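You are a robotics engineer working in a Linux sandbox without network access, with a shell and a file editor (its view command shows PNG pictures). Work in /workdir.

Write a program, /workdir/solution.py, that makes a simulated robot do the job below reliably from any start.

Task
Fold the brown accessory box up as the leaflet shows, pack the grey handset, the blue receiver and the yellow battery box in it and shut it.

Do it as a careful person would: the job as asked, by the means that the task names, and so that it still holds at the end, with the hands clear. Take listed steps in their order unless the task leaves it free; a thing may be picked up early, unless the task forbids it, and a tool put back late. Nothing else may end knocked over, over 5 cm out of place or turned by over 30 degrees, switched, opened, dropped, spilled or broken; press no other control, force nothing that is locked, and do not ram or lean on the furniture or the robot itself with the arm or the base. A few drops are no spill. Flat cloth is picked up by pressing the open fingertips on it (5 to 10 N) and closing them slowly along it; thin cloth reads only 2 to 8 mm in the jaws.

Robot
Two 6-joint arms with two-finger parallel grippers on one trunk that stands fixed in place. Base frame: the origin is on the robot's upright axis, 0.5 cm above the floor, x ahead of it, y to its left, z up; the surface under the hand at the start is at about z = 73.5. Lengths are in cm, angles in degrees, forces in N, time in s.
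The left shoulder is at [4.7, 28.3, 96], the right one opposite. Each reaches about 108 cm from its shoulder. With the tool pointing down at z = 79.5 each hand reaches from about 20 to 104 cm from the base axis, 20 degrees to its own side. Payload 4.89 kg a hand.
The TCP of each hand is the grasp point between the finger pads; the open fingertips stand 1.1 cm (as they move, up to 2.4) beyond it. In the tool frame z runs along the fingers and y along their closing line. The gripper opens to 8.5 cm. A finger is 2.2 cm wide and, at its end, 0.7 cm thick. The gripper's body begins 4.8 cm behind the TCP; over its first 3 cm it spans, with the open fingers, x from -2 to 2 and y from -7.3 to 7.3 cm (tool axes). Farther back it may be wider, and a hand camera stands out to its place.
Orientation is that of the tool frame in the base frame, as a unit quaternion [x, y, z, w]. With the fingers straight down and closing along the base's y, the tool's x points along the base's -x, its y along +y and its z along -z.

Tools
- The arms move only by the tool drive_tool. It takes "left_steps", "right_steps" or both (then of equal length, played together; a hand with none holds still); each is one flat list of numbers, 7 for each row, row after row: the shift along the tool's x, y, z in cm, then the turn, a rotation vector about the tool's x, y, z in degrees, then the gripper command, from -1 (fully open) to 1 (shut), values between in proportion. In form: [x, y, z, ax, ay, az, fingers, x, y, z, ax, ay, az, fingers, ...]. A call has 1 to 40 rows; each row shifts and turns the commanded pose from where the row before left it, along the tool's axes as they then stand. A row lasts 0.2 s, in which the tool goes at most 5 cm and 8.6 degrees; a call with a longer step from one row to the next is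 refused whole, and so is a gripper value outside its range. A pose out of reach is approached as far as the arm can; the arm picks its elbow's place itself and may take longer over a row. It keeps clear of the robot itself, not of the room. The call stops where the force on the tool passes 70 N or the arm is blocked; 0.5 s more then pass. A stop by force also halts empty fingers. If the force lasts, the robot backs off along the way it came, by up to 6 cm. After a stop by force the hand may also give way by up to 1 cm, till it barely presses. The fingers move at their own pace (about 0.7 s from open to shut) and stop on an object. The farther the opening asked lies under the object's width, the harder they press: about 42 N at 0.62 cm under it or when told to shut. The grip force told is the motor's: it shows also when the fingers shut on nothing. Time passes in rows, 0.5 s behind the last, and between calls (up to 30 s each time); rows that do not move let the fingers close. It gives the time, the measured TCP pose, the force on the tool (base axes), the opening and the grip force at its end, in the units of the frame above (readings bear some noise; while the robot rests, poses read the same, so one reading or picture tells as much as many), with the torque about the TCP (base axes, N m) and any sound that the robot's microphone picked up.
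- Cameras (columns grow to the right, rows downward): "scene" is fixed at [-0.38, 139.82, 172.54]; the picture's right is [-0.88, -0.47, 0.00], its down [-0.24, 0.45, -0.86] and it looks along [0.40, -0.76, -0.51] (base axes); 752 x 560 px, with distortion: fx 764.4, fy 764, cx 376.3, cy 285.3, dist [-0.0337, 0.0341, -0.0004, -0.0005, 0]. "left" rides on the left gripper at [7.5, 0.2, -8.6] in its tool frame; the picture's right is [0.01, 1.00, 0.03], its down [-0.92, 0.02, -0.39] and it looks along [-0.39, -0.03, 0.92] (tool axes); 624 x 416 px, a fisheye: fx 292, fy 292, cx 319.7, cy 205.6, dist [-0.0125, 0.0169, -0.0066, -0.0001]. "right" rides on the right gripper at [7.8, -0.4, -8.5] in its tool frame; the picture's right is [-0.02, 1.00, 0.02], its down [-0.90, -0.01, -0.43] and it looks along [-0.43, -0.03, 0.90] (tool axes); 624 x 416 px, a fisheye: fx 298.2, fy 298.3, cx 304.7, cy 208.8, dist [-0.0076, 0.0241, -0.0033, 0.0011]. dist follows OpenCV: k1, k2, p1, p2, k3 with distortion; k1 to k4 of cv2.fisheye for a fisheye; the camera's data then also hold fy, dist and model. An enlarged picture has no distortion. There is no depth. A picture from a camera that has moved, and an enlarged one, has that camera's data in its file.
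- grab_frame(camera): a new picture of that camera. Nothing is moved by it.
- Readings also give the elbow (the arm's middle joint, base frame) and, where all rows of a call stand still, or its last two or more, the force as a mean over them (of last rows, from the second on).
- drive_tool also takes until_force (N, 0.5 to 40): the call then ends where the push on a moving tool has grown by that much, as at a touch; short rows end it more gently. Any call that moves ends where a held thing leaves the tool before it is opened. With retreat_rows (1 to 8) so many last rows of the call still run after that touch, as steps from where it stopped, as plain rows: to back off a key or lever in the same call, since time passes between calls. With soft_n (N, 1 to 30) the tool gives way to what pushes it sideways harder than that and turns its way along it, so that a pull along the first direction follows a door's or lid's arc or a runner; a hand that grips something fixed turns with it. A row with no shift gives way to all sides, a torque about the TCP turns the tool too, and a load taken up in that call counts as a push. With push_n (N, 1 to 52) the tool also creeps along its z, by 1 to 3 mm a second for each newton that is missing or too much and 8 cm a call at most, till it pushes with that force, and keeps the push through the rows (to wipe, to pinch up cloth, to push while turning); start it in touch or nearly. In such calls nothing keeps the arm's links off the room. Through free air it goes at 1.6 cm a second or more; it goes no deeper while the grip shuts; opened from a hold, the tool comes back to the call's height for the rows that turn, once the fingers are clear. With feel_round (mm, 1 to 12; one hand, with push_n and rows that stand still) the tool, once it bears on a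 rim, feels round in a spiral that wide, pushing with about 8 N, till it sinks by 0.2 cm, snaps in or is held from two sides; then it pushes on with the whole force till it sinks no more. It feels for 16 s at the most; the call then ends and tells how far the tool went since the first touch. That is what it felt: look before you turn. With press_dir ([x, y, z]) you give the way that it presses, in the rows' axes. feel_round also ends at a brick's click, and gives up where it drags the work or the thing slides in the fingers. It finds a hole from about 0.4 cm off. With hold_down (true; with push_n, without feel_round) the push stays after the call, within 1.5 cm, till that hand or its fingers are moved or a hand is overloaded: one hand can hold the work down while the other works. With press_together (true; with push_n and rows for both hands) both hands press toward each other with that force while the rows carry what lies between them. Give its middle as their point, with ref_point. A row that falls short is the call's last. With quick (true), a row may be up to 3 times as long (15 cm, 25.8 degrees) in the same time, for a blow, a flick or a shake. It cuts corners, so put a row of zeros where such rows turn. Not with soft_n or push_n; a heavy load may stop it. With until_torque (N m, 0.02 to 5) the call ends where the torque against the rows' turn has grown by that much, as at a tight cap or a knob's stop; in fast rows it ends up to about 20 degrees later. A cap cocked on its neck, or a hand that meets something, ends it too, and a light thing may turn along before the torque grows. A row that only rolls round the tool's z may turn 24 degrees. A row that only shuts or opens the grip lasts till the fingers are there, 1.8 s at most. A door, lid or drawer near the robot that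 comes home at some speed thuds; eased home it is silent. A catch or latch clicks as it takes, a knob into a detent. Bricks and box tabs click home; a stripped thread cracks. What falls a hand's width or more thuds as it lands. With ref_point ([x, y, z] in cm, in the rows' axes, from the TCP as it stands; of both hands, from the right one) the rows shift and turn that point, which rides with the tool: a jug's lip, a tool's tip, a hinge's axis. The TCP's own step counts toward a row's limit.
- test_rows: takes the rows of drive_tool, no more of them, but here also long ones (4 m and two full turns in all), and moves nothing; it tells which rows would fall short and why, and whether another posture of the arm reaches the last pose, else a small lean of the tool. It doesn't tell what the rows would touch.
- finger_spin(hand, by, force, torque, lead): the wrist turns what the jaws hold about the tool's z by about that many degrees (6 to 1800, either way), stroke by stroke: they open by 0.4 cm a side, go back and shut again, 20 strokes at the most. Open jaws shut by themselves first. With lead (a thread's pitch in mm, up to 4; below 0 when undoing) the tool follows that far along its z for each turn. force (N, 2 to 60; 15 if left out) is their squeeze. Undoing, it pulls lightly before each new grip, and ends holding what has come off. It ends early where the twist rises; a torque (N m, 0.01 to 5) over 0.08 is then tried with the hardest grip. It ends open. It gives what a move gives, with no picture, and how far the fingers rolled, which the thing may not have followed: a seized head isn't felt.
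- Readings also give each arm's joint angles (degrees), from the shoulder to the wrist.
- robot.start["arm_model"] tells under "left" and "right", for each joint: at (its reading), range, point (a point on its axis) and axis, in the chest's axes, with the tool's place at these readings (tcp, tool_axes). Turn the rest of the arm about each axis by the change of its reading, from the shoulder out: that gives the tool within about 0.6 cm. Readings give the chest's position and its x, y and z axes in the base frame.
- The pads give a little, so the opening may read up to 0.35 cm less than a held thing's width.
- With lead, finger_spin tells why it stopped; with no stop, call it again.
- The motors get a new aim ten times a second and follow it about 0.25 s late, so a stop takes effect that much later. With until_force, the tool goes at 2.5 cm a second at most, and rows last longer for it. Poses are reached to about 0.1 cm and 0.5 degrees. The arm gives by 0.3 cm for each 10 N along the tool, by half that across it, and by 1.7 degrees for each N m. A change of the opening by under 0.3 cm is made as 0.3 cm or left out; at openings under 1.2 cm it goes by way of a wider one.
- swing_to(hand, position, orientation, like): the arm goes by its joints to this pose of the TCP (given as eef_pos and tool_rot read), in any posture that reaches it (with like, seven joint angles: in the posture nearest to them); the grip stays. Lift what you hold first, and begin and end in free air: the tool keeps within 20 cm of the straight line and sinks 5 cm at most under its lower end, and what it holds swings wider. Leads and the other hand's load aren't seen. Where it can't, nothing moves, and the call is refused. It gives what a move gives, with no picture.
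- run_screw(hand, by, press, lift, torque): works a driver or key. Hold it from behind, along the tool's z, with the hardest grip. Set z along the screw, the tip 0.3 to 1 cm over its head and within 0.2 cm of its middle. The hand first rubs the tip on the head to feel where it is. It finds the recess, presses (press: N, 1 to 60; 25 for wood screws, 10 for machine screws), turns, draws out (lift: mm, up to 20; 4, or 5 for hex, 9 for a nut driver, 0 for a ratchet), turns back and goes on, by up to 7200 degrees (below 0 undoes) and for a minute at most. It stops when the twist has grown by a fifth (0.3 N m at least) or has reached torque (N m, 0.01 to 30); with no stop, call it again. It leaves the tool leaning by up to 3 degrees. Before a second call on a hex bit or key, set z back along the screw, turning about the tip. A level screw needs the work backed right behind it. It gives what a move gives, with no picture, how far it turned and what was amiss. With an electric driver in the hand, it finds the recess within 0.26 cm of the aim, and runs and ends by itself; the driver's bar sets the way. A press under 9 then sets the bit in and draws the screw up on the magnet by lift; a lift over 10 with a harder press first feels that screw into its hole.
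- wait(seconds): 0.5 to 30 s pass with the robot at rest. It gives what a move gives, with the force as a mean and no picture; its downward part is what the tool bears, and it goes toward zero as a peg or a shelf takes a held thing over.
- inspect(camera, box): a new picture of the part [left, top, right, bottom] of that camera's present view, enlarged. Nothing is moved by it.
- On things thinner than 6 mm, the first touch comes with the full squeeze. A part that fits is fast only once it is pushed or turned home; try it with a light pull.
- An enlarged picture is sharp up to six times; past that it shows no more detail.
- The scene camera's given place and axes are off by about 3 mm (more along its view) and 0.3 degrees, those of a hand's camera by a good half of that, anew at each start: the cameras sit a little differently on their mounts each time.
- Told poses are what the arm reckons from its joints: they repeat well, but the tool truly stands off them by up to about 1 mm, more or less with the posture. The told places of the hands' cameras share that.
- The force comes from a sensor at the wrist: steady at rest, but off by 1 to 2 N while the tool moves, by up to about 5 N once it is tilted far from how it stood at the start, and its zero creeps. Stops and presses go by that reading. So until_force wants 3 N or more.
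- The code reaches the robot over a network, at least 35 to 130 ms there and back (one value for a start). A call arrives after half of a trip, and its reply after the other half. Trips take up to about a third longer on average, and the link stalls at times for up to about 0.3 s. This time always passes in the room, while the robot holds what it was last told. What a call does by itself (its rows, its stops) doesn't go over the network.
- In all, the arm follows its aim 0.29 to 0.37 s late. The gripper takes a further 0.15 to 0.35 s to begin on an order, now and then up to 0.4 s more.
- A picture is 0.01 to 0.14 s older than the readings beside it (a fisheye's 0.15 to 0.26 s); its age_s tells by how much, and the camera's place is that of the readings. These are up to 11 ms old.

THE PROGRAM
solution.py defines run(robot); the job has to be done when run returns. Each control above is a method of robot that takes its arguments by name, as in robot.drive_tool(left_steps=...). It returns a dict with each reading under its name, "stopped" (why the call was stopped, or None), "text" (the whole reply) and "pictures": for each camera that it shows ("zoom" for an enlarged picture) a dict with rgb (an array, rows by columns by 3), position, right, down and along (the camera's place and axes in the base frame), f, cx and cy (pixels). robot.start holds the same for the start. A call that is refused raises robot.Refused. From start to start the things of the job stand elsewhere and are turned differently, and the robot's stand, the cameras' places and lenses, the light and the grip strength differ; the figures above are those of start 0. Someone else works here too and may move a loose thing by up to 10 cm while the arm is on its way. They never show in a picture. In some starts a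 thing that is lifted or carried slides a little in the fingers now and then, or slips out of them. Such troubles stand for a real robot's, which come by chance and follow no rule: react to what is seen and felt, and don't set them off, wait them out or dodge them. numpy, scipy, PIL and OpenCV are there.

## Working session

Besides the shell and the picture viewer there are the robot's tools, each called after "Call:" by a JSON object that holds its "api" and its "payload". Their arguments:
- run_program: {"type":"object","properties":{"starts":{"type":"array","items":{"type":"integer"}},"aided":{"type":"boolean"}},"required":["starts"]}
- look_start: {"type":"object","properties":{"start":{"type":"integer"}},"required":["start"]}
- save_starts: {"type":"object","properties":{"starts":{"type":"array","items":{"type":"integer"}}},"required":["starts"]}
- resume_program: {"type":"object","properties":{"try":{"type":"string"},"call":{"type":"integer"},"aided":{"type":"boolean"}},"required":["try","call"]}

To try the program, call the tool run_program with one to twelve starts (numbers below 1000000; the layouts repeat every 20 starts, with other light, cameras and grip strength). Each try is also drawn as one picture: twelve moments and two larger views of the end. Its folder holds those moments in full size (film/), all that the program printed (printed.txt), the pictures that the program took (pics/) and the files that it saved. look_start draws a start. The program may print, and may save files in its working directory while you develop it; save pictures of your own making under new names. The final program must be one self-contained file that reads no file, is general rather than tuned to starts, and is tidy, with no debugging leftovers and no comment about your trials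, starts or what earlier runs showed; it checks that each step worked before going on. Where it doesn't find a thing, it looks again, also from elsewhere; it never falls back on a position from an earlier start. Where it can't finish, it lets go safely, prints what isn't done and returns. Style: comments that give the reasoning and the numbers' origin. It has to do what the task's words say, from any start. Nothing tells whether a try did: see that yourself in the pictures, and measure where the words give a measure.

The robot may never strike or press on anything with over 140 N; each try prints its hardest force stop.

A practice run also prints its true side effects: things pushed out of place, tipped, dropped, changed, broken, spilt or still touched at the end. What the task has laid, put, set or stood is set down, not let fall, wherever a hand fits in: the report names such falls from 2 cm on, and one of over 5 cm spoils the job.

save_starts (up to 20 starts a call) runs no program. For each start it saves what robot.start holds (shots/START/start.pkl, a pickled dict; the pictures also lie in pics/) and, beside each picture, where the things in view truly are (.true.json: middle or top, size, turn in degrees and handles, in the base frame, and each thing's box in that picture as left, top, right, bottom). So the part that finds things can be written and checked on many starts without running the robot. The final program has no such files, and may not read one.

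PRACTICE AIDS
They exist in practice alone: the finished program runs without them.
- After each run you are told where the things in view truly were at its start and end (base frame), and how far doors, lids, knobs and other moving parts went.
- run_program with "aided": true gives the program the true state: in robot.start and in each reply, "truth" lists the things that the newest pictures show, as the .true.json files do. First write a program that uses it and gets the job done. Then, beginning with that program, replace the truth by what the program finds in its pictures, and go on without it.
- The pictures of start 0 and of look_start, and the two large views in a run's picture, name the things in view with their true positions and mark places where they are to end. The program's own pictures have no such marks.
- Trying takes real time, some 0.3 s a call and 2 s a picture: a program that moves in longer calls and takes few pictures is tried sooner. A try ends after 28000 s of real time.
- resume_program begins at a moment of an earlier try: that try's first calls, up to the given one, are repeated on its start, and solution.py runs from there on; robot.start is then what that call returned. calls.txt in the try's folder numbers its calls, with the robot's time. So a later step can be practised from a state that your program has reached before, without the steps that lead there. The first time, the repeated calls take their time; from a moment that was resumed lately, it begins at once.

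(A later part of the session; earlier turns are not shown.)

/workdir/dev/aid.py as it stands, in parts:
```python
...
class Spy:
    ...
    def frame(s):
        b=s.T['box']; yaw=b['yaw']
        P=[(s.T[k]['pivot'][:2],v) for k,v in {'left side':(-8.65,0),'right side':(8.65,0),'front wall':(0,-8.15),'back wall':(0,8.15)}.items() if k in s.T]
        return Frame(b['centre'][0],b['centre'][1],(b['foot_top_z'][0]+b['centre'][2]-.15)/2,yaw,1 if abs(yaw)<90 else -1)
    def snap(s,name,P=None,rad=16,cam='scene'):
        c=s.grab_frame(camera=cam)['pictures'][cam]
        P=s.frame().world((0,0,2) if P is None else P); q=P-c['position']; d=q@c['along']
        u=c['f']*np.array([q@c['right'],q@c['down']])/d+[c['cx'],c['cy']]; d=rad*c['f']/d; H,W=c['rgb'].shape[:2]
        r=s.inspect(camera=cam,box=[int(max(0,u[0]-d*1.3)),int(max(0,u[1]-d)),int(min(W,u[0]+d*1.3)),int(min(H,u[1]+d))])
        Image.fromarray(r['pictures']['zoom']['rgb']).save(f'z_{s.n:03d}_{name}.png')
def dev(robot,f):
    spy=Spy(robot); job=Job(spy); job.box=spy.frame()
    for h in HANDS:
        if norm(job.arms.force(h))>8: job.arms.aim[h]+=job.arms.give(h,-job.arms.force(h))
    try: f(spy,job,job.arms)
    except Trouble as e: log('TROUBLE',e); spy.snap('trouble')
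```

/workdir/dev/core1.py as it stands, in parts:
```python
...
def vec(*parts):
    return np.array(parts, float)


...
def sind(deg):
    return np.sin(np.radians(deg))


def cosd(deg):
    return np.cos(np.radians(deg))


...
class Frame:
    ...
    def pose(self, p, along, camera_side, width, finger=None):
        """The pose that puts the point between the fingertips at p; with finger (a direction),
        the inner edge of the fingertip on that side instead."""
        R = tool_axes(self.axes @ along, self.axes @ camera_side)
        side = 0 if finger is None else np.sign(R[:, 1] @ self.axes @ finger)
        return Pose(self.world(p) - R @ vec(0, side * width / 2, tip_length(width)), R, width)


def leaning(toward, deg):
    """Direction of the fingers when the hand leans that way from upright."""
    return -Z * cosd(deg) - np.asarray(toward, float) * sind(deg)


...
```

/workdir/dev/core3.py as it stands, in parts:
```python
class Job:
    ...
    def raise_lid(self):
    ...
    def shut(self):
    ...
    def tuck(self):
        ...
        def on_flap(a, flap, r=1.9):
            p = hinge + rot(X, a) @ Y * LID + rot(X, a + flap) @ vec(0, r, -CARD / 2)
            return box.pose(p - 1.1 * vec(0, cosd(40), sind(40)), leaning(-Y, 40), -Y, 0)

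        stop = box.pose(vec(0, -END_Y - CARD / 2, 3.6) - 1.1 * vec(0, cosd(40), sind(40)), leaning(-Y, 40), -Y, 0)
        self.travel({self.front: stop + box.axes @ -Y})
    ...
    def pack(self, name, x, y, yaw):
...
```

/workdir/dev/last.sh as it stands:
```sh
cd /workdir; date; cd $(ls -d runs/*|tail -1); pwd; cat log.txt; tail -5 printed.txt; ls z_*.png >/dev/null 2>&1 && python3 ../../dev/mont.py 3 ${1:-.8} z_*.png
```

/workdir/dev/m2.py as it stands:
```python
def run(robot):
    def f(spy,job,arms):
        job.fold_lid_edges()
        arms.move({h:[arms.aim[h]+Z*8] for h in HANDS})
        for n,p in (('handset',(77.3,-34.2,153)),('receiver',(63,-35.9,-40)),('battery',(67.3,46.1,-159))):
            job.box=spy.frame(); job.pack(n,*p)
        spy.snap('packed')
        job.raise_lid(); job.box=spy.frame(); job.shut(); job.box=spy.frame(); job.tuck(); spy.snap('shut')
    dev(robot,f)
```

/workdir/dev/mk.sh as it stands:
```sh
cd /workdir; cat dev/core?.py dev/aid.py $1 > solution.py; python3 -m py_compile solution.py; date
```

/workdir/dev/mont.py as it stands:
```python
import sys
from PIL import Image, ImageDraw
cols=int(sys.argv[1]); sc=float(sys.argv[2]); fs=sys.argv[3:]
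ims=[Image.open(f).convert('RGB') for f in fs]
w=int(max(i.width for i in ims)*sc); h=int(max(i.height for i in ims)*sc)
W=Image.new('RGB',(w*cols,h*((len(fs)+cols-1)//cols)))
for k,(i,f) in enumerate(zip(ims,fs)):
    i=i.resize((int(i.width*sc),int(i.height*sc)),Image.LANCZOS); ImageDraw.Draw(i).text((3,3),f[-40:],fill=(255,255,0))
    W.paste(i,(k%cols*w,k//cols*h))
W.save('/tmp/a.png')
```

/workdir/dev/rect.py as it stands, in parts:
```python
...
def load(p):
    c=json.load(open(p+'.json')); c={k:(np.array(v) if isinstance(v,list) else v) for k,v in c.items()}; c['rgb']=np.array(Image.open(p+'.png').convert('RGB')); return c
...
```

```bash
cd /workdir && python3 - <<'E'
s=open('dev/core3.py').read()
s=s.replace("return box.pose(p - 1.1 * vec(0, cosd(40), sind(40)), leaning(-Y, 40), -Y, 0)\n\n        stop","return box.pose(p + 0.45 * Y - 1.1 * vec(0, cosd(40), sind(40)), leaning(-Y, 40), -Y, 0)\n\n        stop")
open('dev/core3.py','w').write(s)
open('dev/m2.py','w').write('''def run(robot):
    def f(spy,job,arms):
        job.tuck(); spy.snap('shut')
    dev(robot,f)
''')
E
sh dev/mk.sh dev/m2.py
```

```text
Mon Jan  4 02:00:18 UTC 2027
```

Call:
{"api": "resume_program", "payload": {"try": "027_start0", "call": 135, "aided": true}}

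```text
start 0: the program ran to its end; ended at 341 s after 27 calls; force stops 0; side effects: none; picture: runs/028_start0/film.png
truly, at the start (base frame, cm): brown accessory box middle [72.9, -0.5, 73.7], turned -6.0 degrees; grey handset middle [77.3, -34.2, 74.5], turned 153.0 degrees; brown accessory box inside top [72.9, -0.4, 73.8], turned -6.0 degrees; blue receiver middle [63.0, -35.9, 74.8], turned -40.0 degrees; yellow battery box middle [67.3, 46.1, 74.3], turned -159.0 degrees; brown accessory box left lid wing middle [65.3, 20.6, 73.7], turned to 0.0 degrees (shut 90.0, open 0.0); brown accessory box left back ear middle [63.3, 10.7, 73.7], turned to 0.0 degrees (shut 90.0, open 0.0); brown accessory box lid middle [75.0, 19.3, 73.7], turned to 0.0 degrees (shut 90.0, open 0.0); brown accessory box lid flap middle [76.0, 28.5, 73.7], turned to 0.0 degrees (shut 90.0, open 0.0); brown accessory box back wall middle [74.0, 9.6, 73.7], turned to -0.0 degrees (shut 90.0, open 0.0); brown accessory box right lid wing middle [84.7, 18.5, 73.7], turned to 0.0 degrees (shut 90.0, open 0.0); brown accessory box left side middle [62.2, 0.6, 73.7], turned to 0.0 degrees (shut 90.0, open 0.0); brown accessory box right back ear middle [84.6, 8.4, 73.7], turned to 0.0 degrees (shut 90.0, open 0.0); brown accessory box left front ear middle [61.2, -9.7, 73.7], turned to -0.0 degrees (shut 90.0, open 0.0); brown accessory box inner wall middle [71.3, -15.4, 73.7], turned to 0.0 degrees (shut 90.0, open 0.0); brown accessory box wall top middle [71.6, -13.1, 73.7], turned to 0.0 degrees (shut 90.0, open 0.0)
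truly, at the end (base frame, cm): brown accessory box middle [66.3, -12.5, 73.7], turned 1.0 degrees; grey handset middle [64.5, -10.9, 74.8], turned 77.0 degrees; brown accessory box inside top [66.3, -12.4, 73.8], turned 1.0 degrees; blue receiver middle [67.5, -5.7, 76.2], turned 174.0 degrees; yellow battery box middle [71.4, -13.9, 74.6], turned 179.0 degrees; brown accessory box wall top middle [66.4, -20.4, 77.8], turned to 89.5 degrees (shut 90.0, open 0.0); brown accessory box front wall middle [66.4, -20.7, 75.7], turned to 89.3 degrees (shut 90.0, open 0.0); brown accessory box inner wall middle [66.4, -20.0, 75.8], turned to 89.5 degrees (shut 90.0, open 0.0); brown accessory box right front ear middle [72.4, -20.3, 75.6], turned to 89.5 degrees (shut 90.0, open 0.0); brown accessory box left back ear middle [59.9, -4.6, 75.7], turned to 86.4 degrees (shut 90.0, open 0.0); brown accessory box right back ear middle [72.5, -4.5, 75.6], turned to 86.8 degrees (shut 90.0, open 0.0); brown accessory box back wall middle [66.2, -2.3, 73.7], turned to -0.0 degrees (shut 90.0, open 0.0); brown accessory box left side middle [57.6, -12.6, 75.7], turned to 89.2 degrees (shut 90.0, open 0.0); brown accessory box right side middle [74.9, -12.4, 75.7], turned to 91.9 degrees (shut 90.0, open 0.0); brown accessory box lid middle [66.1, 7.2, 75.6], turned to 14.1 degrees (shut 90.0, open 0.0); brown accessory box left lid wing middle [57.9, 6.9, 77.1], turned to 88.7 degrees (shut 90.0, open 0.0)
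truly, parts that move: brown accessory box left lid wing turns from 90 (shut) to 0 (open) degrees: 0 at the start, 0 to 161.6 on the way, 88.7 at the end; brown accessory box left back ear turns from 90 (shut) to 0 (open) degrees: 0 at the start, 0 to 86.6 on the way, 86.4 at the end; brown accessory box lid turns from 90 (shut) to 0 (open) degrees: 0 at the start, -0.1 to 53.4 on the way, 14.1 at the end; brown accessory box lid flap turns from 90 (shut) to 0 (open) degrees: 0 at the start, 0 to 93.3 on the way, 46 at the end; brown accessory box back wall turns from 90 (shut) to 0 (open) degrees: -0 at the start, -0.1 to 16 on the way, -0 at the end; brown accessory box right lid wing turns from 90 (shut) to 0 (open) degrees: 0 at the start, 0 to 158.1 on the way, 92 at the end; brown accessory box left side turns from 90 (shut) to 0 (open) degrees: 0 at the start, 0 to 89.2 on the way, 89.2 at the end; brown accessory box right back ear turns from 90 (shut) to 0 (open) degrees: 0 at the start, 0 to 91.9 on the way, 86.8 at the end
```

```bash
cd /workdir && sh dev/last.sh | cut -c1-200 | tail -n +10
```

```text
7 tuck 299s lF[-0.2 0.1 3.5] w8.55 
8 tuck 300s rF[-0.2 1.4 0.7] w0.0 
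9 tuck 301s rF[-0.6 0.9 0.5] w0.0 
10 tuck 302s rF[-0.2 1.0 0.8] w0.0 
11 tuck 303s rF[-0.1 1.2 0.3] w0.0 
12 tuck 304s rF[0.0 0.8 0.7] w0.0 
13 tuck 305s lF[0.1 0.7 6.1] w8.6 rF[-0.3 1.0 0.9] w0.0 
14 tuck 306s lF[0.4 0.3 4.9] w8.55 rF[0.0 0.7 1.1] w0.0 
15 tuck 307s lF[-0.1 -0.3 4.0] w8.55 
16 tuck 308s rF[-0.1 1.0 0.2] w0.0 
17 tuck 308s lF[-1.1 0.7 5.1] w8.55 
18 tuck 309s lF[-0.3 0.1 4.5] w8.55 
19 tuck 310s lF[0.8 0.0 3.9] w8.55 
20 wait 316s lF[0.7 -0.1 3.8] w8.53 rF[0.0 1.5 0.7] w0.0 
21 tuck 319s lF[0.2 0.1 0.8] w8.53 
22 wait 324s lF[0.1 -0.1 1.0] w8.53 rF[0.0 1.4 0.7] w0.0 
23 wait 330s lF[0.1 0.0 0.9] w8.53 rF[-0.3 1.4 0.5] w0.0 
24 wait 335s lF[-0.1 0.0 0.9] w8.53 rF[-0.5 1.7 0.5] w0.0 
25 wait 341s lF[0.2 -0.1 0.8] w8.53 rF[-0.1 1.4 0.4] w0.0 
```

```bash
cd /workdir && head -9 runs/028_start0/log.txt | cut -c1-220; sed -n 105,112p runs/028_start0/calls.txt
```

```text
0 start 286s RS92 RF90 LB86 RB87 IW90 LID16 LW89 RW92 FL48 box[66.3, -12.7, 73.7] y1 t0
1 travel 289s rF[0.2 1.4 0.7] w0.0 LS89 LF90 FW89 WT90
2 travel 290s rF[0.0 0.9 0.7] w0.0 
3 tuck 293s lF[-0.2 -0.9 5.1] w8.53 rF[-0.3 0.6 0.9] w0.0 LID11 FL46 box[66.3, -12.5, 73.7] y1 t0
4 tuck 295s lF[-0.1 -0.9 4.7] w8.53 LID14
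5 tuck 297s lF[-0.1 0.4 7.0] w8.6 
6 tuck 298s lF[-0.1 -0.8 5.5] w8.55 
7 tuck 299s lF[-0.2 0.1 3.5] w8.55 
8 tuck 300s rF[-0.2 1.4 0.7] w0.0 
105 226.8 s drive_tool
106 229.1 s drive_tool
107 230.8 s drive_tool
108 233.3 s drive_tool
109 235.8 s drive_tool
110 236.9 s drive_tool
111 239.7 s drive_tool
112 242.2 s drive_tool
```

```bash
cd /workdir && cat > dev/m2.py <<'E'
def run(robot):
    def f(spy,job,arms):
        for n,p in (('handset',(77.3,-34.2,153)),('battery',(67.3,46.1,-159))):
            job.box=spy.frame(); job.pack(n,*p)
        job.raise_lid(); job.box=spy.frame(); job.shut(); job.box=spy.frame(); job.tuck(); spy.snap('shut')
    dev(robot,f)
E
sh dev/mk.sh dev/m2.py
```

```text
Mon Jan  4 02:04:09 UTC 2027
```

Call:
{"api": "resume_program", "payload": {"try": "027_start0", "call": 97, "aided": true}}

```text
start 0: the program ran to its end; ended at 324 s after 55 calls; force stops 0; side effects: none; picture: runs/029_start0/film.png
truly, at the start (base frame, cm): brown accessory box middle [72.9, -0.5, 73.7], turned -6.0 degrees; grey handset middle [77.3, -34.2, 74.5], turned 153.0 degrees; brown accessory box inside top [72.9, -0.4, 73.8], turned -6.0 degrees; blue receiver middle [63.0, -35.9, 74.8], turned -40.0 degrees; yellow battery box middle [67.3, 46.1, 74.3], turned -159.0 degrees; brown accessory box left lid wing middle [65.3, 20.6, 73.7], turned to 0.0 degrees (shut 90.0, open 0.0); brown accessory box left back ear middle [63.3, 10.7, 73.7], turned to 0.0 degrees (shut 90.0, open 0.0); brown accessory box lid middle [75.0, 19.3, 73.7], turned to 0.0 degrees (shut 90.0, open 0.0); brown accessory box lid flap middle [76.0, 28.5, 73.7], turned to 0.0 degrees (shut 90.0, open 0.0); brown accessory box back wall middle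 [74.0, 9.6, 73.7], turned to -0.0 degrees (shut 90.0, open 0.0); brown accessory box right lid wing middle [84.7, 18.5, 73.7], turned to 0.0 degrees (shut 90.0, open 0.0); brown accessory box left side middle [62.2, 0.6, 73.7], turned to 0.0 degrees (shut 90.0, open 0.0); brown accessory box right back ear middle [84.6, 8.4, 73.7], turned to 0.0 degrees (shut 90.0, open 0.0); brown accessory box left front ear middle [61.2, -9.7, 73.7], turned to -0.0 degrees (shut 90.0, open 0.0); brown accessory box inner wall middle [71.3, -15.4, 73.7], turned to 0.0 degrees (shut 90.0, open 0.0); brown accessory box wall top middle [71.6, -13.1, 73.7], turned to 0.0 degrees (shut 90.0, open 0.0)
truly, at the end (base frame, cm): brown accessory box middle [65.8, -3.1, 73.7], turned -3.0 degrees; grey handset middle [64.7, 0.9, 74.8], turned 87.0 degrees; brown accessory box inside top [65.9, -2.9, 73.8], turned -3.0 degrees; blue receiver middle [63.0, -35.9, 74.8], turned -40.0 degrees; brown accessory box wall top middle [65.4, -10.9, 77.8], turned to 89.5 degrees (shut 90.0, open 0.0); brown accessory box front wall middle [65.4, -11.3, 75.7], turned to 89.3 degrees (shut 90.0, open 0.0); brown accessory box inner wall middle [65.4, -10.5, 75.8], turned to 89.5 degrees (shut 90.0, open 0.0); brown accessory box lid flap middle [65.5, -10.1, 75.6], turned to 84.2 degrees (shut 90.0, open 0.0); brown accessory box right front ear middle [71.5, -11.2, 75.7], turned to 89.5 degrees (shut 90.0, open 0.0); brown accessory box lid middle [65.9, -2.4, 77.5], turned to 95.2 degrees (shut 90.0, open 0.0); brown accessory box back wall middle [66.3, 5.2, 75.7], turned to 87.1 degrees (shut 90.0, open 0.0); brown accessory box left back ear middle [59.9, 5.1, 75.7], turned to 89.3 degrees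 (shut 90.0, open 0.0); brown accessory box right lid wing middle [74.0, -3.0, 75.9], turned to 91.2 degrees (shut 90.0, open 0.0); brown accessory box left lid wing middle [57.7, -2.1, 75.9], turned to 89.6 degrees (shut 90.0, open 0.0); brown accessory box right side middle [74.5, -3.5, 75.7], turned to 89.5 degrees (shut 90.0, open 0.0); brown accessory box left side middle [57.2, -2.6, 75.7], turned to 89.5 degrees (shut 90.0, open 0.0)
truly, parts that move: brown accessory box left lid wing turns from 90 (shut) to 0 (open) degrees: 0 at the start, 0 to 161.6 on the way, 89.6 at the end; brown accessory box left back ear turns from 90 (shut) to 0 (open) degrees: 0 at the start, 0 to 90.1 on the way, 89.3 at the end; brown accessory box lid turns from 90 (shut) to 0 (open) degrees: 0 at the start, -0.1 to 95.2 on the way, 95.2 at the end; brown accessory box lid flap turns from 90 (shut) to 0 (open) degrees: 0 at the start, 0 to 99.2 on the way, 84.2 at the end; brown accessory box back wall turns from 90 (shut) to 0 (open) degrees: -0 at the start, -0.1 to 90.6 on the way, 87.1 at the end; brown accessory box right lid wing turns from 90 (shut) to 0 (open) degrees: 0 at the start, 0 to 158.1 on the way, 91.2 at the end; brown accessory box left side turns from 90 (shut) to 0 (open) degrees: 0 at the start, 0 to 89.5 on the way, 89.5 at the end; brown accessory box right back ear turns from 90 (shut) to 0 (open) degrees: 0 at the start, 0 to 90.1 on the way, 89.3 at the end
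```

```bash
cd /workdir && sh dev/last.sh | cut -c1-200 | grep -v " pack \|raise_lid" | tail -n 32
```

```text
16 travel 246s lF[0.1 -1.0 4.6] w3.0 rF[-0.1 1.0 1.0] w0.0 
23 travel 258s lF[-0.1 -1.6 4.6] w0.0 
24 travel 260s lF[0.0 -1.1 5.5] w0.0 
25 shut 261s lF[0.1 -0.4 4.7] w0.0 
26 shut 264s lF[0.5 1.5 4.9] w0.0 RB90 BW91 LID35 FL46
27 wait 269s lF[-0.1 0.2 5.4] w0.0 rF[0.8 0.5 14.5] w0.0 
28 shut 271s lF[0.0 -1.8 5.0] w0.0 RB87 LID16
29 travel 272s rF[0.1 1.3 0.0] w0.0 box[65.9, -3.2, 73.7] y-3 t0
30 travel 274s rF[-0.2 1.1 1.1] w0.0 
31 tuck 277s lF[-0.5 -0.9 5.1] w8.53 rF[-0.4 0.8 0.8] w0.0 BW46 box[65.9, -2.9, 73.7] y-3 t0
32 tuck 278s lF[-0.1 -0.1 4.9] w8.53 LB90 RB90 BW91 LID27 box[65.9, -3.0, 73.7] y-3 t0
33 tuck 280s lF[0.0 1.3 5.2] w8.53 LID45
34 tuck 281s lF[0.3 0.1 5.3] w8.53 LID60 box[65.9, -2.9, 73.7] y-3 t0
35 tuck 282s lF[0.4 0.5 4.1] w8.53 LID73
36 tuck 283s rF[-0.3 1.6 0.2] w0.0 
37 tuck 284s rF[0.0 0.4 0.6] w0.0 BW90 LID74 FL55
38 tuck 285s rF[-0.8 -2.9 2.6] w0.0 LB89 RB89 BW89 LID77 FL65
39 tuck 286s rF[-0.8 -4.4 2.5] w0.0 BW87 LID79 FL80
40 tuck 287s rF[0.1 -5.6 2.3] w0.0 BW85 LID80 FL94
41 tuck 288s lF[0.2 6.8 1.3] w8.55 rF[-0.7 -5.1 1.7] w0.0 BW86 LID82 FL98 box[65.9, -3.0, 73.7] y-3 t0
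42 tuck 289s lF[-0.6 6.2 2.6] w8.55 rF[-0.5 -4.9 0.9] w0.0 LID84 FL97
43 tuck 289s lF[-0.2 7.4 5.2] w8.55 LID85 FL99
44 tuck 290s rF[-0.4 1.0 0.6] w0.0 LID86 FL89 box[65.9, -3.2, 73.7] y-3 t0
45 tuck 291s lF[0.3 1.0 4.1] w8.55 BW87 LID90 RW91
46 tuck 292s lF[-0.9 0.8 3.7] w8.53 LID93 FL86
47 tuck 293s lF[-0.3 0.5 4.8] w8.55 LID95 FL85
48 wait 298s lF[-0.1 0.7 3.4] w8.55 rF[-0.7 1.1 0.4] w0.0 
49 tuck 301s lF[0.1 -0.5 0.5] w8.53 FL84 box[65.8, -3.1, 73.7] y-3 t0
50 wait 307s lF[0.0 -0.2 0.6] w8.53 rF[-0.3 1.2 0.3] w0.0 
51 wait 312s lF[0.1 0.1 0.5] w8.53 rF[-0.6 1.1 0.2] w0.0 
52 wait 318s lF[-0.1 0.1 0.6] w8.53 rF[-0.7 1.3 0.8] w0.0 
53 wait 323s lF[0.0 -0.2 0.6] w8.53 rF[-0.9 1.1 0.3] w0.0 
```

View /tmp/a.png

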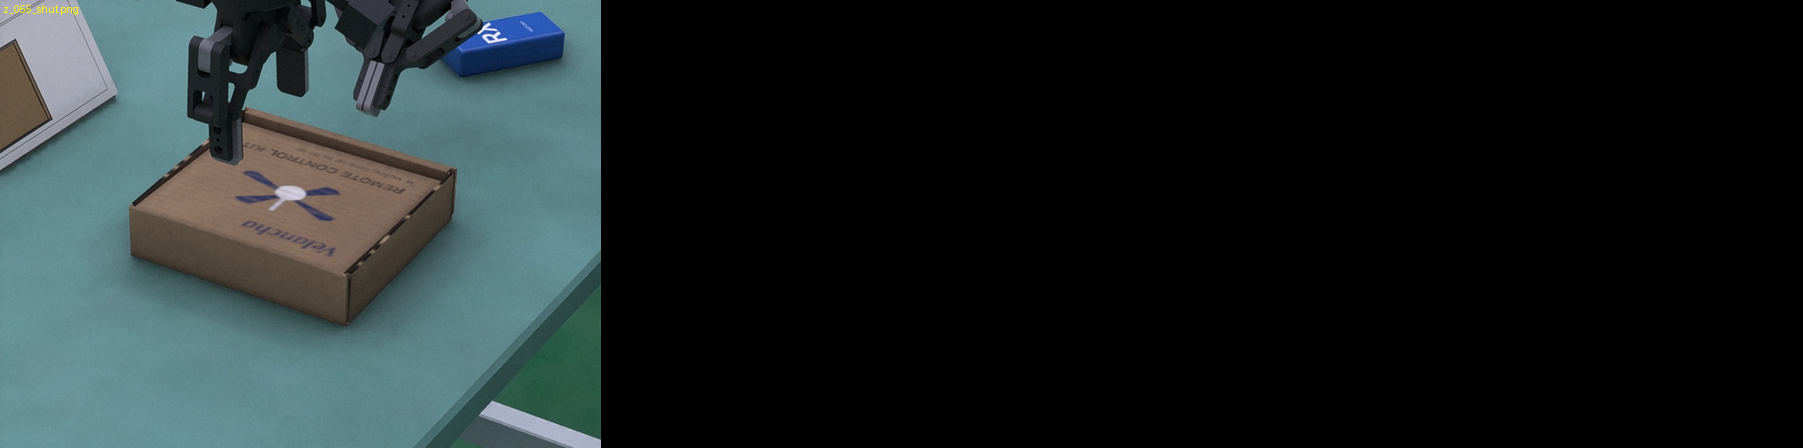

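```bash
cd /workdir; cp dev/core3.py dev/core3_v1.txt; cat dev/lib0.py dev/rect.py; python3 -c "
import pickle
s=pickle.load(open('shots/0/start.pkl','rb'))
for k,p in s['pictures'].items(): print(k,{a:(b if a!='rgb' else b.shape) for a,b in p.items()})
print([k for k in s])"; ls runs/029_start0/pics | head; cat runs/029_start0/pics/*zoom*.json | head -c 1200
```

```text
import numpy as np, json, cv2, builtins
from PIL import Image
from scipy.spatial.transform import Rotation as Rot, Slerp
np.set_printoptions(precision=2,suppress=True,linewidth=200)
def log(*a):
    with open('log.txt','a') as f: print(*a,file=f)
def V(*a): return np.array(a,float)
def unit(v): v=np.asarray(v,float); return v/np.linalg.norm(v)
def rot(axis,deg): return Rot.from_rotvec(unit(axis)*np.radians(deg)).as_matrix()
def frame(z,x):
    z=unit(z); x=np.asarray(x,float); x=unit(x-z*(x@z)); return np.column_stack([x,np.cross(z,x),z])
def sind(a): return np.sin(np.radians(a))
def cosd(a): return np.cos(np.radians(a))
X,Y,Z=np.eye(3)
DOWN=frame(-Z,-X)
def ext(w): return 2.32-5.7*(1-np.sqrt(1-((w/2-.52)/5.7)**2))
def project(c,P):
    P=np.atleast_2d(P)-np.array(c['position']); 
    q=np.stack([P@c['right'],P@c['down'],P@c['along']],-1)
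    m=c.get('model'); d=c.get('dist')
    if m=='fisheye':
        r=np.hypot(q[...,0],q[...,1])+1e-9; th=np.arctan2(r,q[...,2]); t2=th*th
        k=th*(1+t2*(d[0]+t2*(d[1]+t2*(d[2]+t2*d[3]))))/r; x,y=q[...,0]*k,q[...,1]*k
    else:
        x,y=q[...,0]/q[...,2],q[...,1]/q[...,2]
        if d is not None:
            r2=x*x+y*y; k=1+r2*(d[0]+r2*(d[1]+r2*d[4]))
            x,y=x*k+2*d[2]*x*y+d[3]*(r2+2*x*x),y*k+d[2]*(r2+2*y*y)+2*d[3]*x*y
    return np.stack([c['f']*x+c['cx'],c.get('fy',c['f'])*y+c['cy']],-1)
SHORT={'left side':'LS','right side':'RS','left front ear':'LF','right front ear':'RF','left back ear':'LB','right back ear':'RB','front wall':'FW','wall top':'WT','inner wall':'IW','back wall':'BW','lid':'LID','left lid wing':'LW','right lid wing':'RW','lid flap':'FL'}
class Bot:
    def __init__(s,robot):
        s.r=robot; s.last=robot.start; s.T={}; s.n=-1; s.take(robot.start)
        s.cmd={h:s.pose(h) for h in('left','right')}
        s.g={h:s.last[h+'_gripper_width'] if s.last[h+'_grasp_force']<5 else 0. for h in('left','right')}
        s.scene=None
    def take(s,r):
        s.n+=1
        if 'left_eef_pos' in r: s.last=r
        s.now={}
        for t in r.get('truth') or []:
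            k=t['name'].replace('brown accessory box','').strip() or 'box'; s.T[k]=t; s.now[k]=t
        return r
    def ang(s):
        b=s.T.get('box',{})
        return f"box{b.get('centre')} y{b.get('yaw')} t{b.get('tilt')} "+' '.join(f"{v}{s.now[k]['now']:.0f}" if k in s.now else v+'?' for k,v in SHORT.items() if k not in s.now or abs(s.now[k]['now'])>.5)
    def pose(s,h): return np.array(s.last[h+'_eef_pos']),Rot.from_quat(s.last[h+'_tool_rot']).as_matrix()
    def seg(s,a,b,step,turn):
        n=max(np.linalg.norm(b[0]-a[0])/step,np.degrees(Rot.from_matrix(a[1].T@b[1]).magnitude())/turn)
        return max(1,int(np.ceil(n-1e-6)))
    def go(s,left=None,right=None,step=4.,turn=8.,tag='',**kw):
        """left/right: lists of (p,R,width) (None keeps)."""
        way={h:w for h,w in(('left',left),('right',right)) if w}
        rows={h:[] for h in way}; cur={h:(*s.cmd[h],s.g[h]) for h in way}
        for i in range(max(len(w) for w in way.values())):
            nxt={}
            for h,w in way.items():
                t=w[i] if i<len(w) else (None,None,None)
                nxt[h]=tuple(c if v is None else v for v,c in zip(t,cur[h]))
            n=max(s.seg(cur[h],nxt[h],step,turn) for h in way)
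            for h in way:
                (p0,R0,g0),(p1,R1,g1)=cur[h],nxt[h]
                rv=Rot.from_matrix(R0.T@R1).as_rotvec()/n
                for k in range(n):
                    Rk=R0@Rot.from_rotvec(rv*k).as_matrix()
                    rows[h].append([*(Rk.T@(p1-p0)/n),*np.degrees(rv),float(np.clip(1-g1/4.25,-1,1))])
            cur=nxt
        N=len(next(iter(rows.values())))
        for a in range(0,N,40):
            r=s.take(s.r.drive_tool(**{h+'_steps':[float(v) for row in rows[h][a:a+40] for v in row] for h in way},**kw))
            extra=r['text'].split('chest axes')[-1].split('\n',1)[1:]
            if r['stopped'] or 'short' in r['text']: break
        for h in way:
            s.g[h]=cur[h][2]
            s.cmd[h]=s.pose(h) if r['stopped'] or 'short' in r['text'] or 'push_n' in kw or 'soft_n' in kw else cur[h][:2]
        with open('comp.jsonl','a') as f:
            for h in s.cmd:
                f.write(json.dumps(dict(h=h,n=s.n,tag=tag,moved=h in way,q=joints(r,h).tolist(),e=(s.pose(h)[0]-s.cmd[h][0]).tolist(),r=Rot.from_matrix(s.pose(h)[1]@s.cmd[h][1].T).as_rotvec().tolist(),F=r[h+'_force'],M=r[h+'_wrist_torque']))+'\n')
        if tag is not None:
            log(f"{s.n}[{tag}] t={r['t']}",*[f"{h[0]}: "+(f"e{s.pose(h)[0]-cur[h][0]} " if h in way else '')+f"F{np.array(r[h+'_force'])} w{r[h+'_gripper_width']}" for h in ('left','right') if h in way or np.linalg.norm(r[h+'_force'])>3],s.ang(),*[e[:300] for e in extra])
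        return r
    def wait(s,t):
        s.take(s.r.wait(seconds=t)); log(s.n,'wait',t,s.ang())
    def zoom(s,cam,P,rad,name):
        if cam=='scene' and s.scene is not None: c=s.scene
        else: c=s.take(s.r.grab_frame(camera=cam))['pictures'][cam]
        if cam=='scene': s.scene=c
        u=project(c,P)[0]; d=rad*c['f']/np.linalg.norm(P-c['position']); H,W=c['rgb'].shape[:2]
        r=s.take(s.r.inspect(camera=cam,box=[int(max(0,u[0]-d*1.3)),int(max(0,u[1]-d)),int(min(W,u[0]+d*1.3)),int(min(H,u[1]+d))]))
        Image.fromarray(r['pictures']['zoom']['rgb']).save(f'z_{name}.png'); log(s.n,'zoom',name,s.ang()); return r['pictures']['zoom']
class Arm:
    def __init__(s,m,chest=V(0,0,96)):
        k=[0,1,3,4,5,6]
        s.q0=np.array(m['at'])[k]; s.lim=np.array(m['range'])[k]; s.pt=np.array(m['point'])[k]+chest; s.ax=np.array(m['axis'])[k]
        s.tcp=np.array(m['tcp'])+chest; s.R=Rot.from_matrix(np.array(m['tool_axes']).T).as_matrix()
    def fk(s,q):
        R=np.eye(3); t=np.zeros(3); P=[]; A=[]
        Rs=Rot.from_rotvec(s.ax*np.radians(q-s.q0)[:,None]).as_matrix()
        for i in range(6):
            P.append(R@s.pt[i]+t); A.append(R@s.ax[i])
            t=t+R@(s.pt[i]-Rs[i]@s.pt[i]); R=R@Rs[i]
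        p=R@s.tcp+t; P=np.array(P); A=np.array(A)
        return p,R@s.R,np.vstack([np.cross(A,p-P).T,A.T]),P,A
    def ik(s,p,R,q):
        q=np.array(q,float)
        for _ in range(40):
            p1,R1,J,_,_=s.fk(q); e=np.r_[(p-p1)/30,Rot.from_matrix(R@R1.T).as_rotvec()]
            if np.abs(e).max()<1e-4: return q
            J[:3]/=30; d=J.T@np.linalg.solve(J@J.T+1e-4*np.eye(6),e); q+=np.degrees(d*min(1,.4/np.abs(d).max()))
        return None
def joints(r,h): return np.array(r[h+'_joint angles'])[[0,1,3,4,5,6]]
MODEL={'left': {'at': [5.25, 15.36, 0.0, 94.77, 110.13, 90.01, 5.18], 'range': [[-170.0, 170.0], [-95.0, 112.0], [0.0, 0.0], [2.0, 164.0], [-66.0, 273.0], [-170.0, 170.0], [-175.0, 175.0]], 'point': [[6.0, 42.0, 0.0], [4.74, 28.26, 0.0], [4.74, 28.26, 0.0], [17.15, 40.27, 40.98], [53.8, 36.91, 27.49], [52.64, 24.26, 27.49], [62.59, 23.35, 17.49]], 'axis': [[0.0, 0.0, -1.0], [0.0915, 0.9958, 0.0], [0.0, 0.0, 0.0], [0.0915, 0.9958, 0.0], [-0.0915, -0.9958, 0.0], [0.9958, -0.0915, -0.0001], [0.0001, -0.0002, 1.0]], 'slides': [False, False, False, False, False, False, False], 'tcp': [62.59, 23.35, 3.28], 'tool_axes': [[-1.0, 0.0012, 0.0001], [0.0012, 1.0, 0.0002], [-0.0001, 0.0002, -1.0]]}, 'right': {'at': [2.13, 0.44, 0.0, 101.63, 102.17, 89.72, 2.37], 'range': [[-170.0, 170.0], [-95.0, 112.0], [0.0, 0.0], [2.0, 164.0], [-66.0, 273.0], [-170.0, 170.0], [-175.0, 175.0]], 'point': [[6.0, -42.0, 0.0], [5.49, -28.21, 0.0], [5.49, -28.21, 0.0], [6.3, -41.29, 42.5], [44.6, -39.86, 34.31], [44.13, -27.17, 34.31], [54.14, -26.75, 24.32]], 'axis': [[0.0, 0.0, 1.0], [-0.0372, 0.9993, 0.0], [0.0, 0.0, 0.0], [-0.0372, 0.9993, 0.0], [0.0372, -0.9993, 0.0], [-0.9993, -0.0372, -0.0018], [0.0017, 0.0049, -1.0]], 'slides': [False, False, False, False, False, False, False], 'tcp':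 [54.17, -26.68, 10.12], 'tool_axes': [[-1.0, 0.0041, -0.0016], [0.0041, 1.0, 0.0049], [0.0017, 0.0049, -1.0]]}}
ARM={h:Arm(MODEL[h]) for h in MODEL}
import sys; sys.path.insert(0,'/workdir/dev')
from lib0 import *
def load(p):
    c=json.load(open(p+'.json')); c={k:(np.array(v) if isinstance(v,list) else v) for k,v in c.items()}; c['rgb']=np.array(Image.open(p+'.png').convert('RGB')); return c
def rect(c,o,R,xr,yr,s):
    xs=np.arange(xr[0],xr[1],1/s); ys=np.arange(yr[0],yr[1],1/s)
    gx,gy=np.meshgrid(xs,ys,indexing='ij'); P=o+gx[...,None]*R[:,0]+gy[...,None]*R[:,1]
    u=project(c,P).astype(np.float32); return cv2.remap(c['rgb'],u[...,0],u[...,1],cv2.INTER_CUBIC)
if __name__=='__main__':
    out=[]
    for p in ('runs/003_start4/pics/004_zoom','runs/002_start4/pics/007_zoom'):
        im=rect(load(p),V(74.5,9.13,73.92),rot(Z,-1.2),(-14,14),(-19,32),30)
        for x in range(-14,14):
            for y in range(-19,32):
                cv2.circle(im,((y+19)*30,(x+14)*30),2 if x%5==0 and y%5==0 else 0,(255,0,0) if x%5==0 and y%5==0 else (0,0,255),-1)
        out.append(im)
    Image.fromarray(np.vstack(out)).save('/tmp/a.png')
scene {'position': array([ -0.38, 139.82, 172.54]), 'right': array([-0.8829, -0.4696,  0.    ]), 'down': array([-0.2378,  0.4471, -0.8623]), 'along': array([ 0.4049, -0.7613, -0.5064]), 'f': 764.4, 'cx': 376.3, 'cy': 285.3, 'fy': 764.0, 'dist': array([-0.0337,  0.0341, -0.0004, -0.0005,  0.    ]), 'model': 'radial', 'age_s': 0.048, 'rgb': (560, 752, 3)}
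right {'position': array([ 46.4 , -27.12, 114.55]), 'right': array([ 0.0233,  0.9996, -0.0174]), 'down': array([ 0.9026, -0.0135,  0.4302]), 'along': array([ 0.4298, -0.0257, -0.9025]), 'f': 298.2, 'cx': 304.7, 'cy': 208.8, 'fy': 298.3, 'dist': array([-0.0076,  0.0241, -0.0033,  0.0011]), 'model': 'fisheye', 'age_s': 0.21, 'rgb': (416, 624, 3)}
left {'position': array([ 55.21,  23.63, 107.95]), 'right': array([-0.006 ,  0.9993, -0.0361]), 'down': array([0.9194, 0.0197, 0.3929]), 'along': array([ 0.3933, -0.0309, -0.9188]), 'f': 292.0, 'cx': 319.7, 'cy': 205.6, 'fy': 292.0, 'dist': array([-0.0125,  0.0169, -0.0066, -0.0001]), 'model': 'fisheye', 'age_s': 0.234, 'rgb': (416, 624, 3)}
['stopped', 'text', 't', 'left_eef_pos', 'left_tool_rot', 'left_force', 'left_wrist_torque', 'left_gripper_width', 'left_grasp_force', 'left_joint angles', 'left_elbow', 'right_eef_pos', 'right_tool_rot', 'right_force', 'right_wrist_torque', 'right_gripper_width', 'right_grasp_force', 'right_joint angles', 'right_elbow', 'chest position', 'chest axes', 'pictures', 'arm_model']
189_scene.json
189_scene.png
190_zoom.json
190_zoom.png
{"position": [-0.38, 139.82, 172.54], "right": [-0.8829, -0.4696, 0.0], "down": [-0.2378, 0.4471, -0.8623], "along": [0.4049, -0.7613, -0.5064], "f": 3217.2, "cx": 225.3, "cy": 212.0, "age_s": 0.042}
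```

```bash
cd /workdir && cat dev/top.py | head -40; cat > dev/lay.py <<'E'
import json,glob,numpy as np,cv2
def truth(s):
    T={}
    for f in glob.glob(f'/workdir/shots/{s}/pics/*.true.json'):
        d=json.load(open(f))
        for t in (d if isinstance(d,list) else d.get('things',d.get('truth'))): T[t['name'].replace('brown accessory box','').strip() or 'box']=t
    return T
if __name__=='__main__':
    for s in range(20):
        T=truth(s)
        print(s,*[f"{k[:3]}({T[k]['centre'][0]:.0f},{T[k]['centre'][1]:.0f},{T[k]['yaw']:.0f})" if k in T else k[:3]+'?' for k in('box','grey handset','blue receiver','yellow battery box','box leaflet')])
E
python3 dev/lay.py
```

```text
import sys; sys.path.insert(0,'/workdir/dev')
from rect import *
out=[]
for i in range(20):
    T={t['name']:t for t in json.load(open(f'shots/{i}/pics/000_left.true.json'))['things']}
    z=T['brown accessory box']['foot_top_z'][0]
    im=rect(load(f'shots/{i}/pics/000_scene'),V(0,0,z),rot(Z,180),(-115,-35),(-65,65),3.5).copy()
    for x in range(40,115,10): cv2.line(im,(0,int((115-x)*3.5)),(10,int((115-x)*3.5)),(255,255,0)); cv2.putText(im,str(x),(12,int((115-x)*3.5)+4),0,.3,(255,255,0))
    cv2.putText(im,str(i),(420,20),0,.6,(255,0,0),2)
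    out.append(im)
Image.fromarray(np.vstack([np.hstack(out[k:k+4]) for k in range(0,20,4)])).save('/tmp/a.png')
0 box(73,-0,-6) gre(77,-34,153) blu(63,-36,-40) yel(67,46,-159) box?
1 box(66,-0,-138) gre(83,-35,-15) blu(59,-36,-57) yel(93,17,-13) box?
2 box(68,-2,-1) gre(86,-33,24) blu(60,-25,-13) yel(64,38,167) box?
3 box(64,6,32) gre(82,-6,-64) blu(70,-26,116) yel(71,49,-80) box?
4 box(74,9,-1) gre(68,-26,-11) blu(63,-40,-161) yel(84,49,133) box?
5 box(68,-7,12) gre(54,-30,-61) blu(71,-34,-89) yel(66,28,49) box?
6 box(72,4,42) gre(97,-19,47) blu(82,-24,-151) yel(89,51,-45) box?
7 box(63,-21,14) gre(58,-43,-86) blu(87,-26,-148) yel(64,13,109) box?
8 box(62,-9,-31) gre(66,-33,74) blu(54,-46,23) yel(60,18,133) box?
9 box(70,-13,123) gre(76,-41,17) blu(59,-40,90) yel(67,8,-5) box?
10 box(58,7,-1) gre(81,-6,-132) blu(68,-32,96) yel(55,45,-158) box(84,26,-80)
11 box(75,-4,38) gre(88,-31,170) blu(74,-36,-60) yel(67,45,-16) box?
12 box(64,-12,42) gre(63,-44,-102) blu(89,-26,-77) yel(72,18,-45) box?
13 box(71,-20,25) gre(55,-53,79) blu(58,-35,81) yel(83,28,37) box?
14 box(69,-2,134) gre(59,-37,-159) blu(80,-29,-85) yel(62,20,108) box?
15 box(64,-8,4) gre(55,-40,17) blu(70,-46,2) yel(64,40,138) box?
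16 box(72,-1,5) gre(64,-39,21) blu(94,-17,12) yel(74,48,-19) box?
17 box(65,-21,-3) gre(63,-51,171) blu(54,-47,151) yel(48,-7,-131) box?
18 box(67,-7,158) gre(86,-49,169) blu(60,-44,10) yel(72,22,-23) box?
19 box(75,-7,-12) gre(78,-37,-93) blu(70,-52,-82) yel(91,37,-33) box?
```

```bash
cd /workdir && cat > /tmp/t.py <<'E'
import sys; sys.path.insert(0,'/workdir/dev')
from rect import *
out=[]
for i in range(20):
    im=load(f'shots/{i}/pics/000_'+('right' if i%3 else 'left'))['rgb'][::-1,::-1]
    im=cv2.resize(im,None,fx=.62,fy=.62,interpolation=cv2.INTER_AREA)
    cv2.putText(im,str(i),(10,250),0,.6,(255,0,0),2)
    out.append(im)
Image.fromarray(np.vstack([np.hstack(out[k:k+5]) for k in range(0,20,5)])).save('/tmp/a.png')
E
python3 /tmp/t.py
```

```text
(no output)
```

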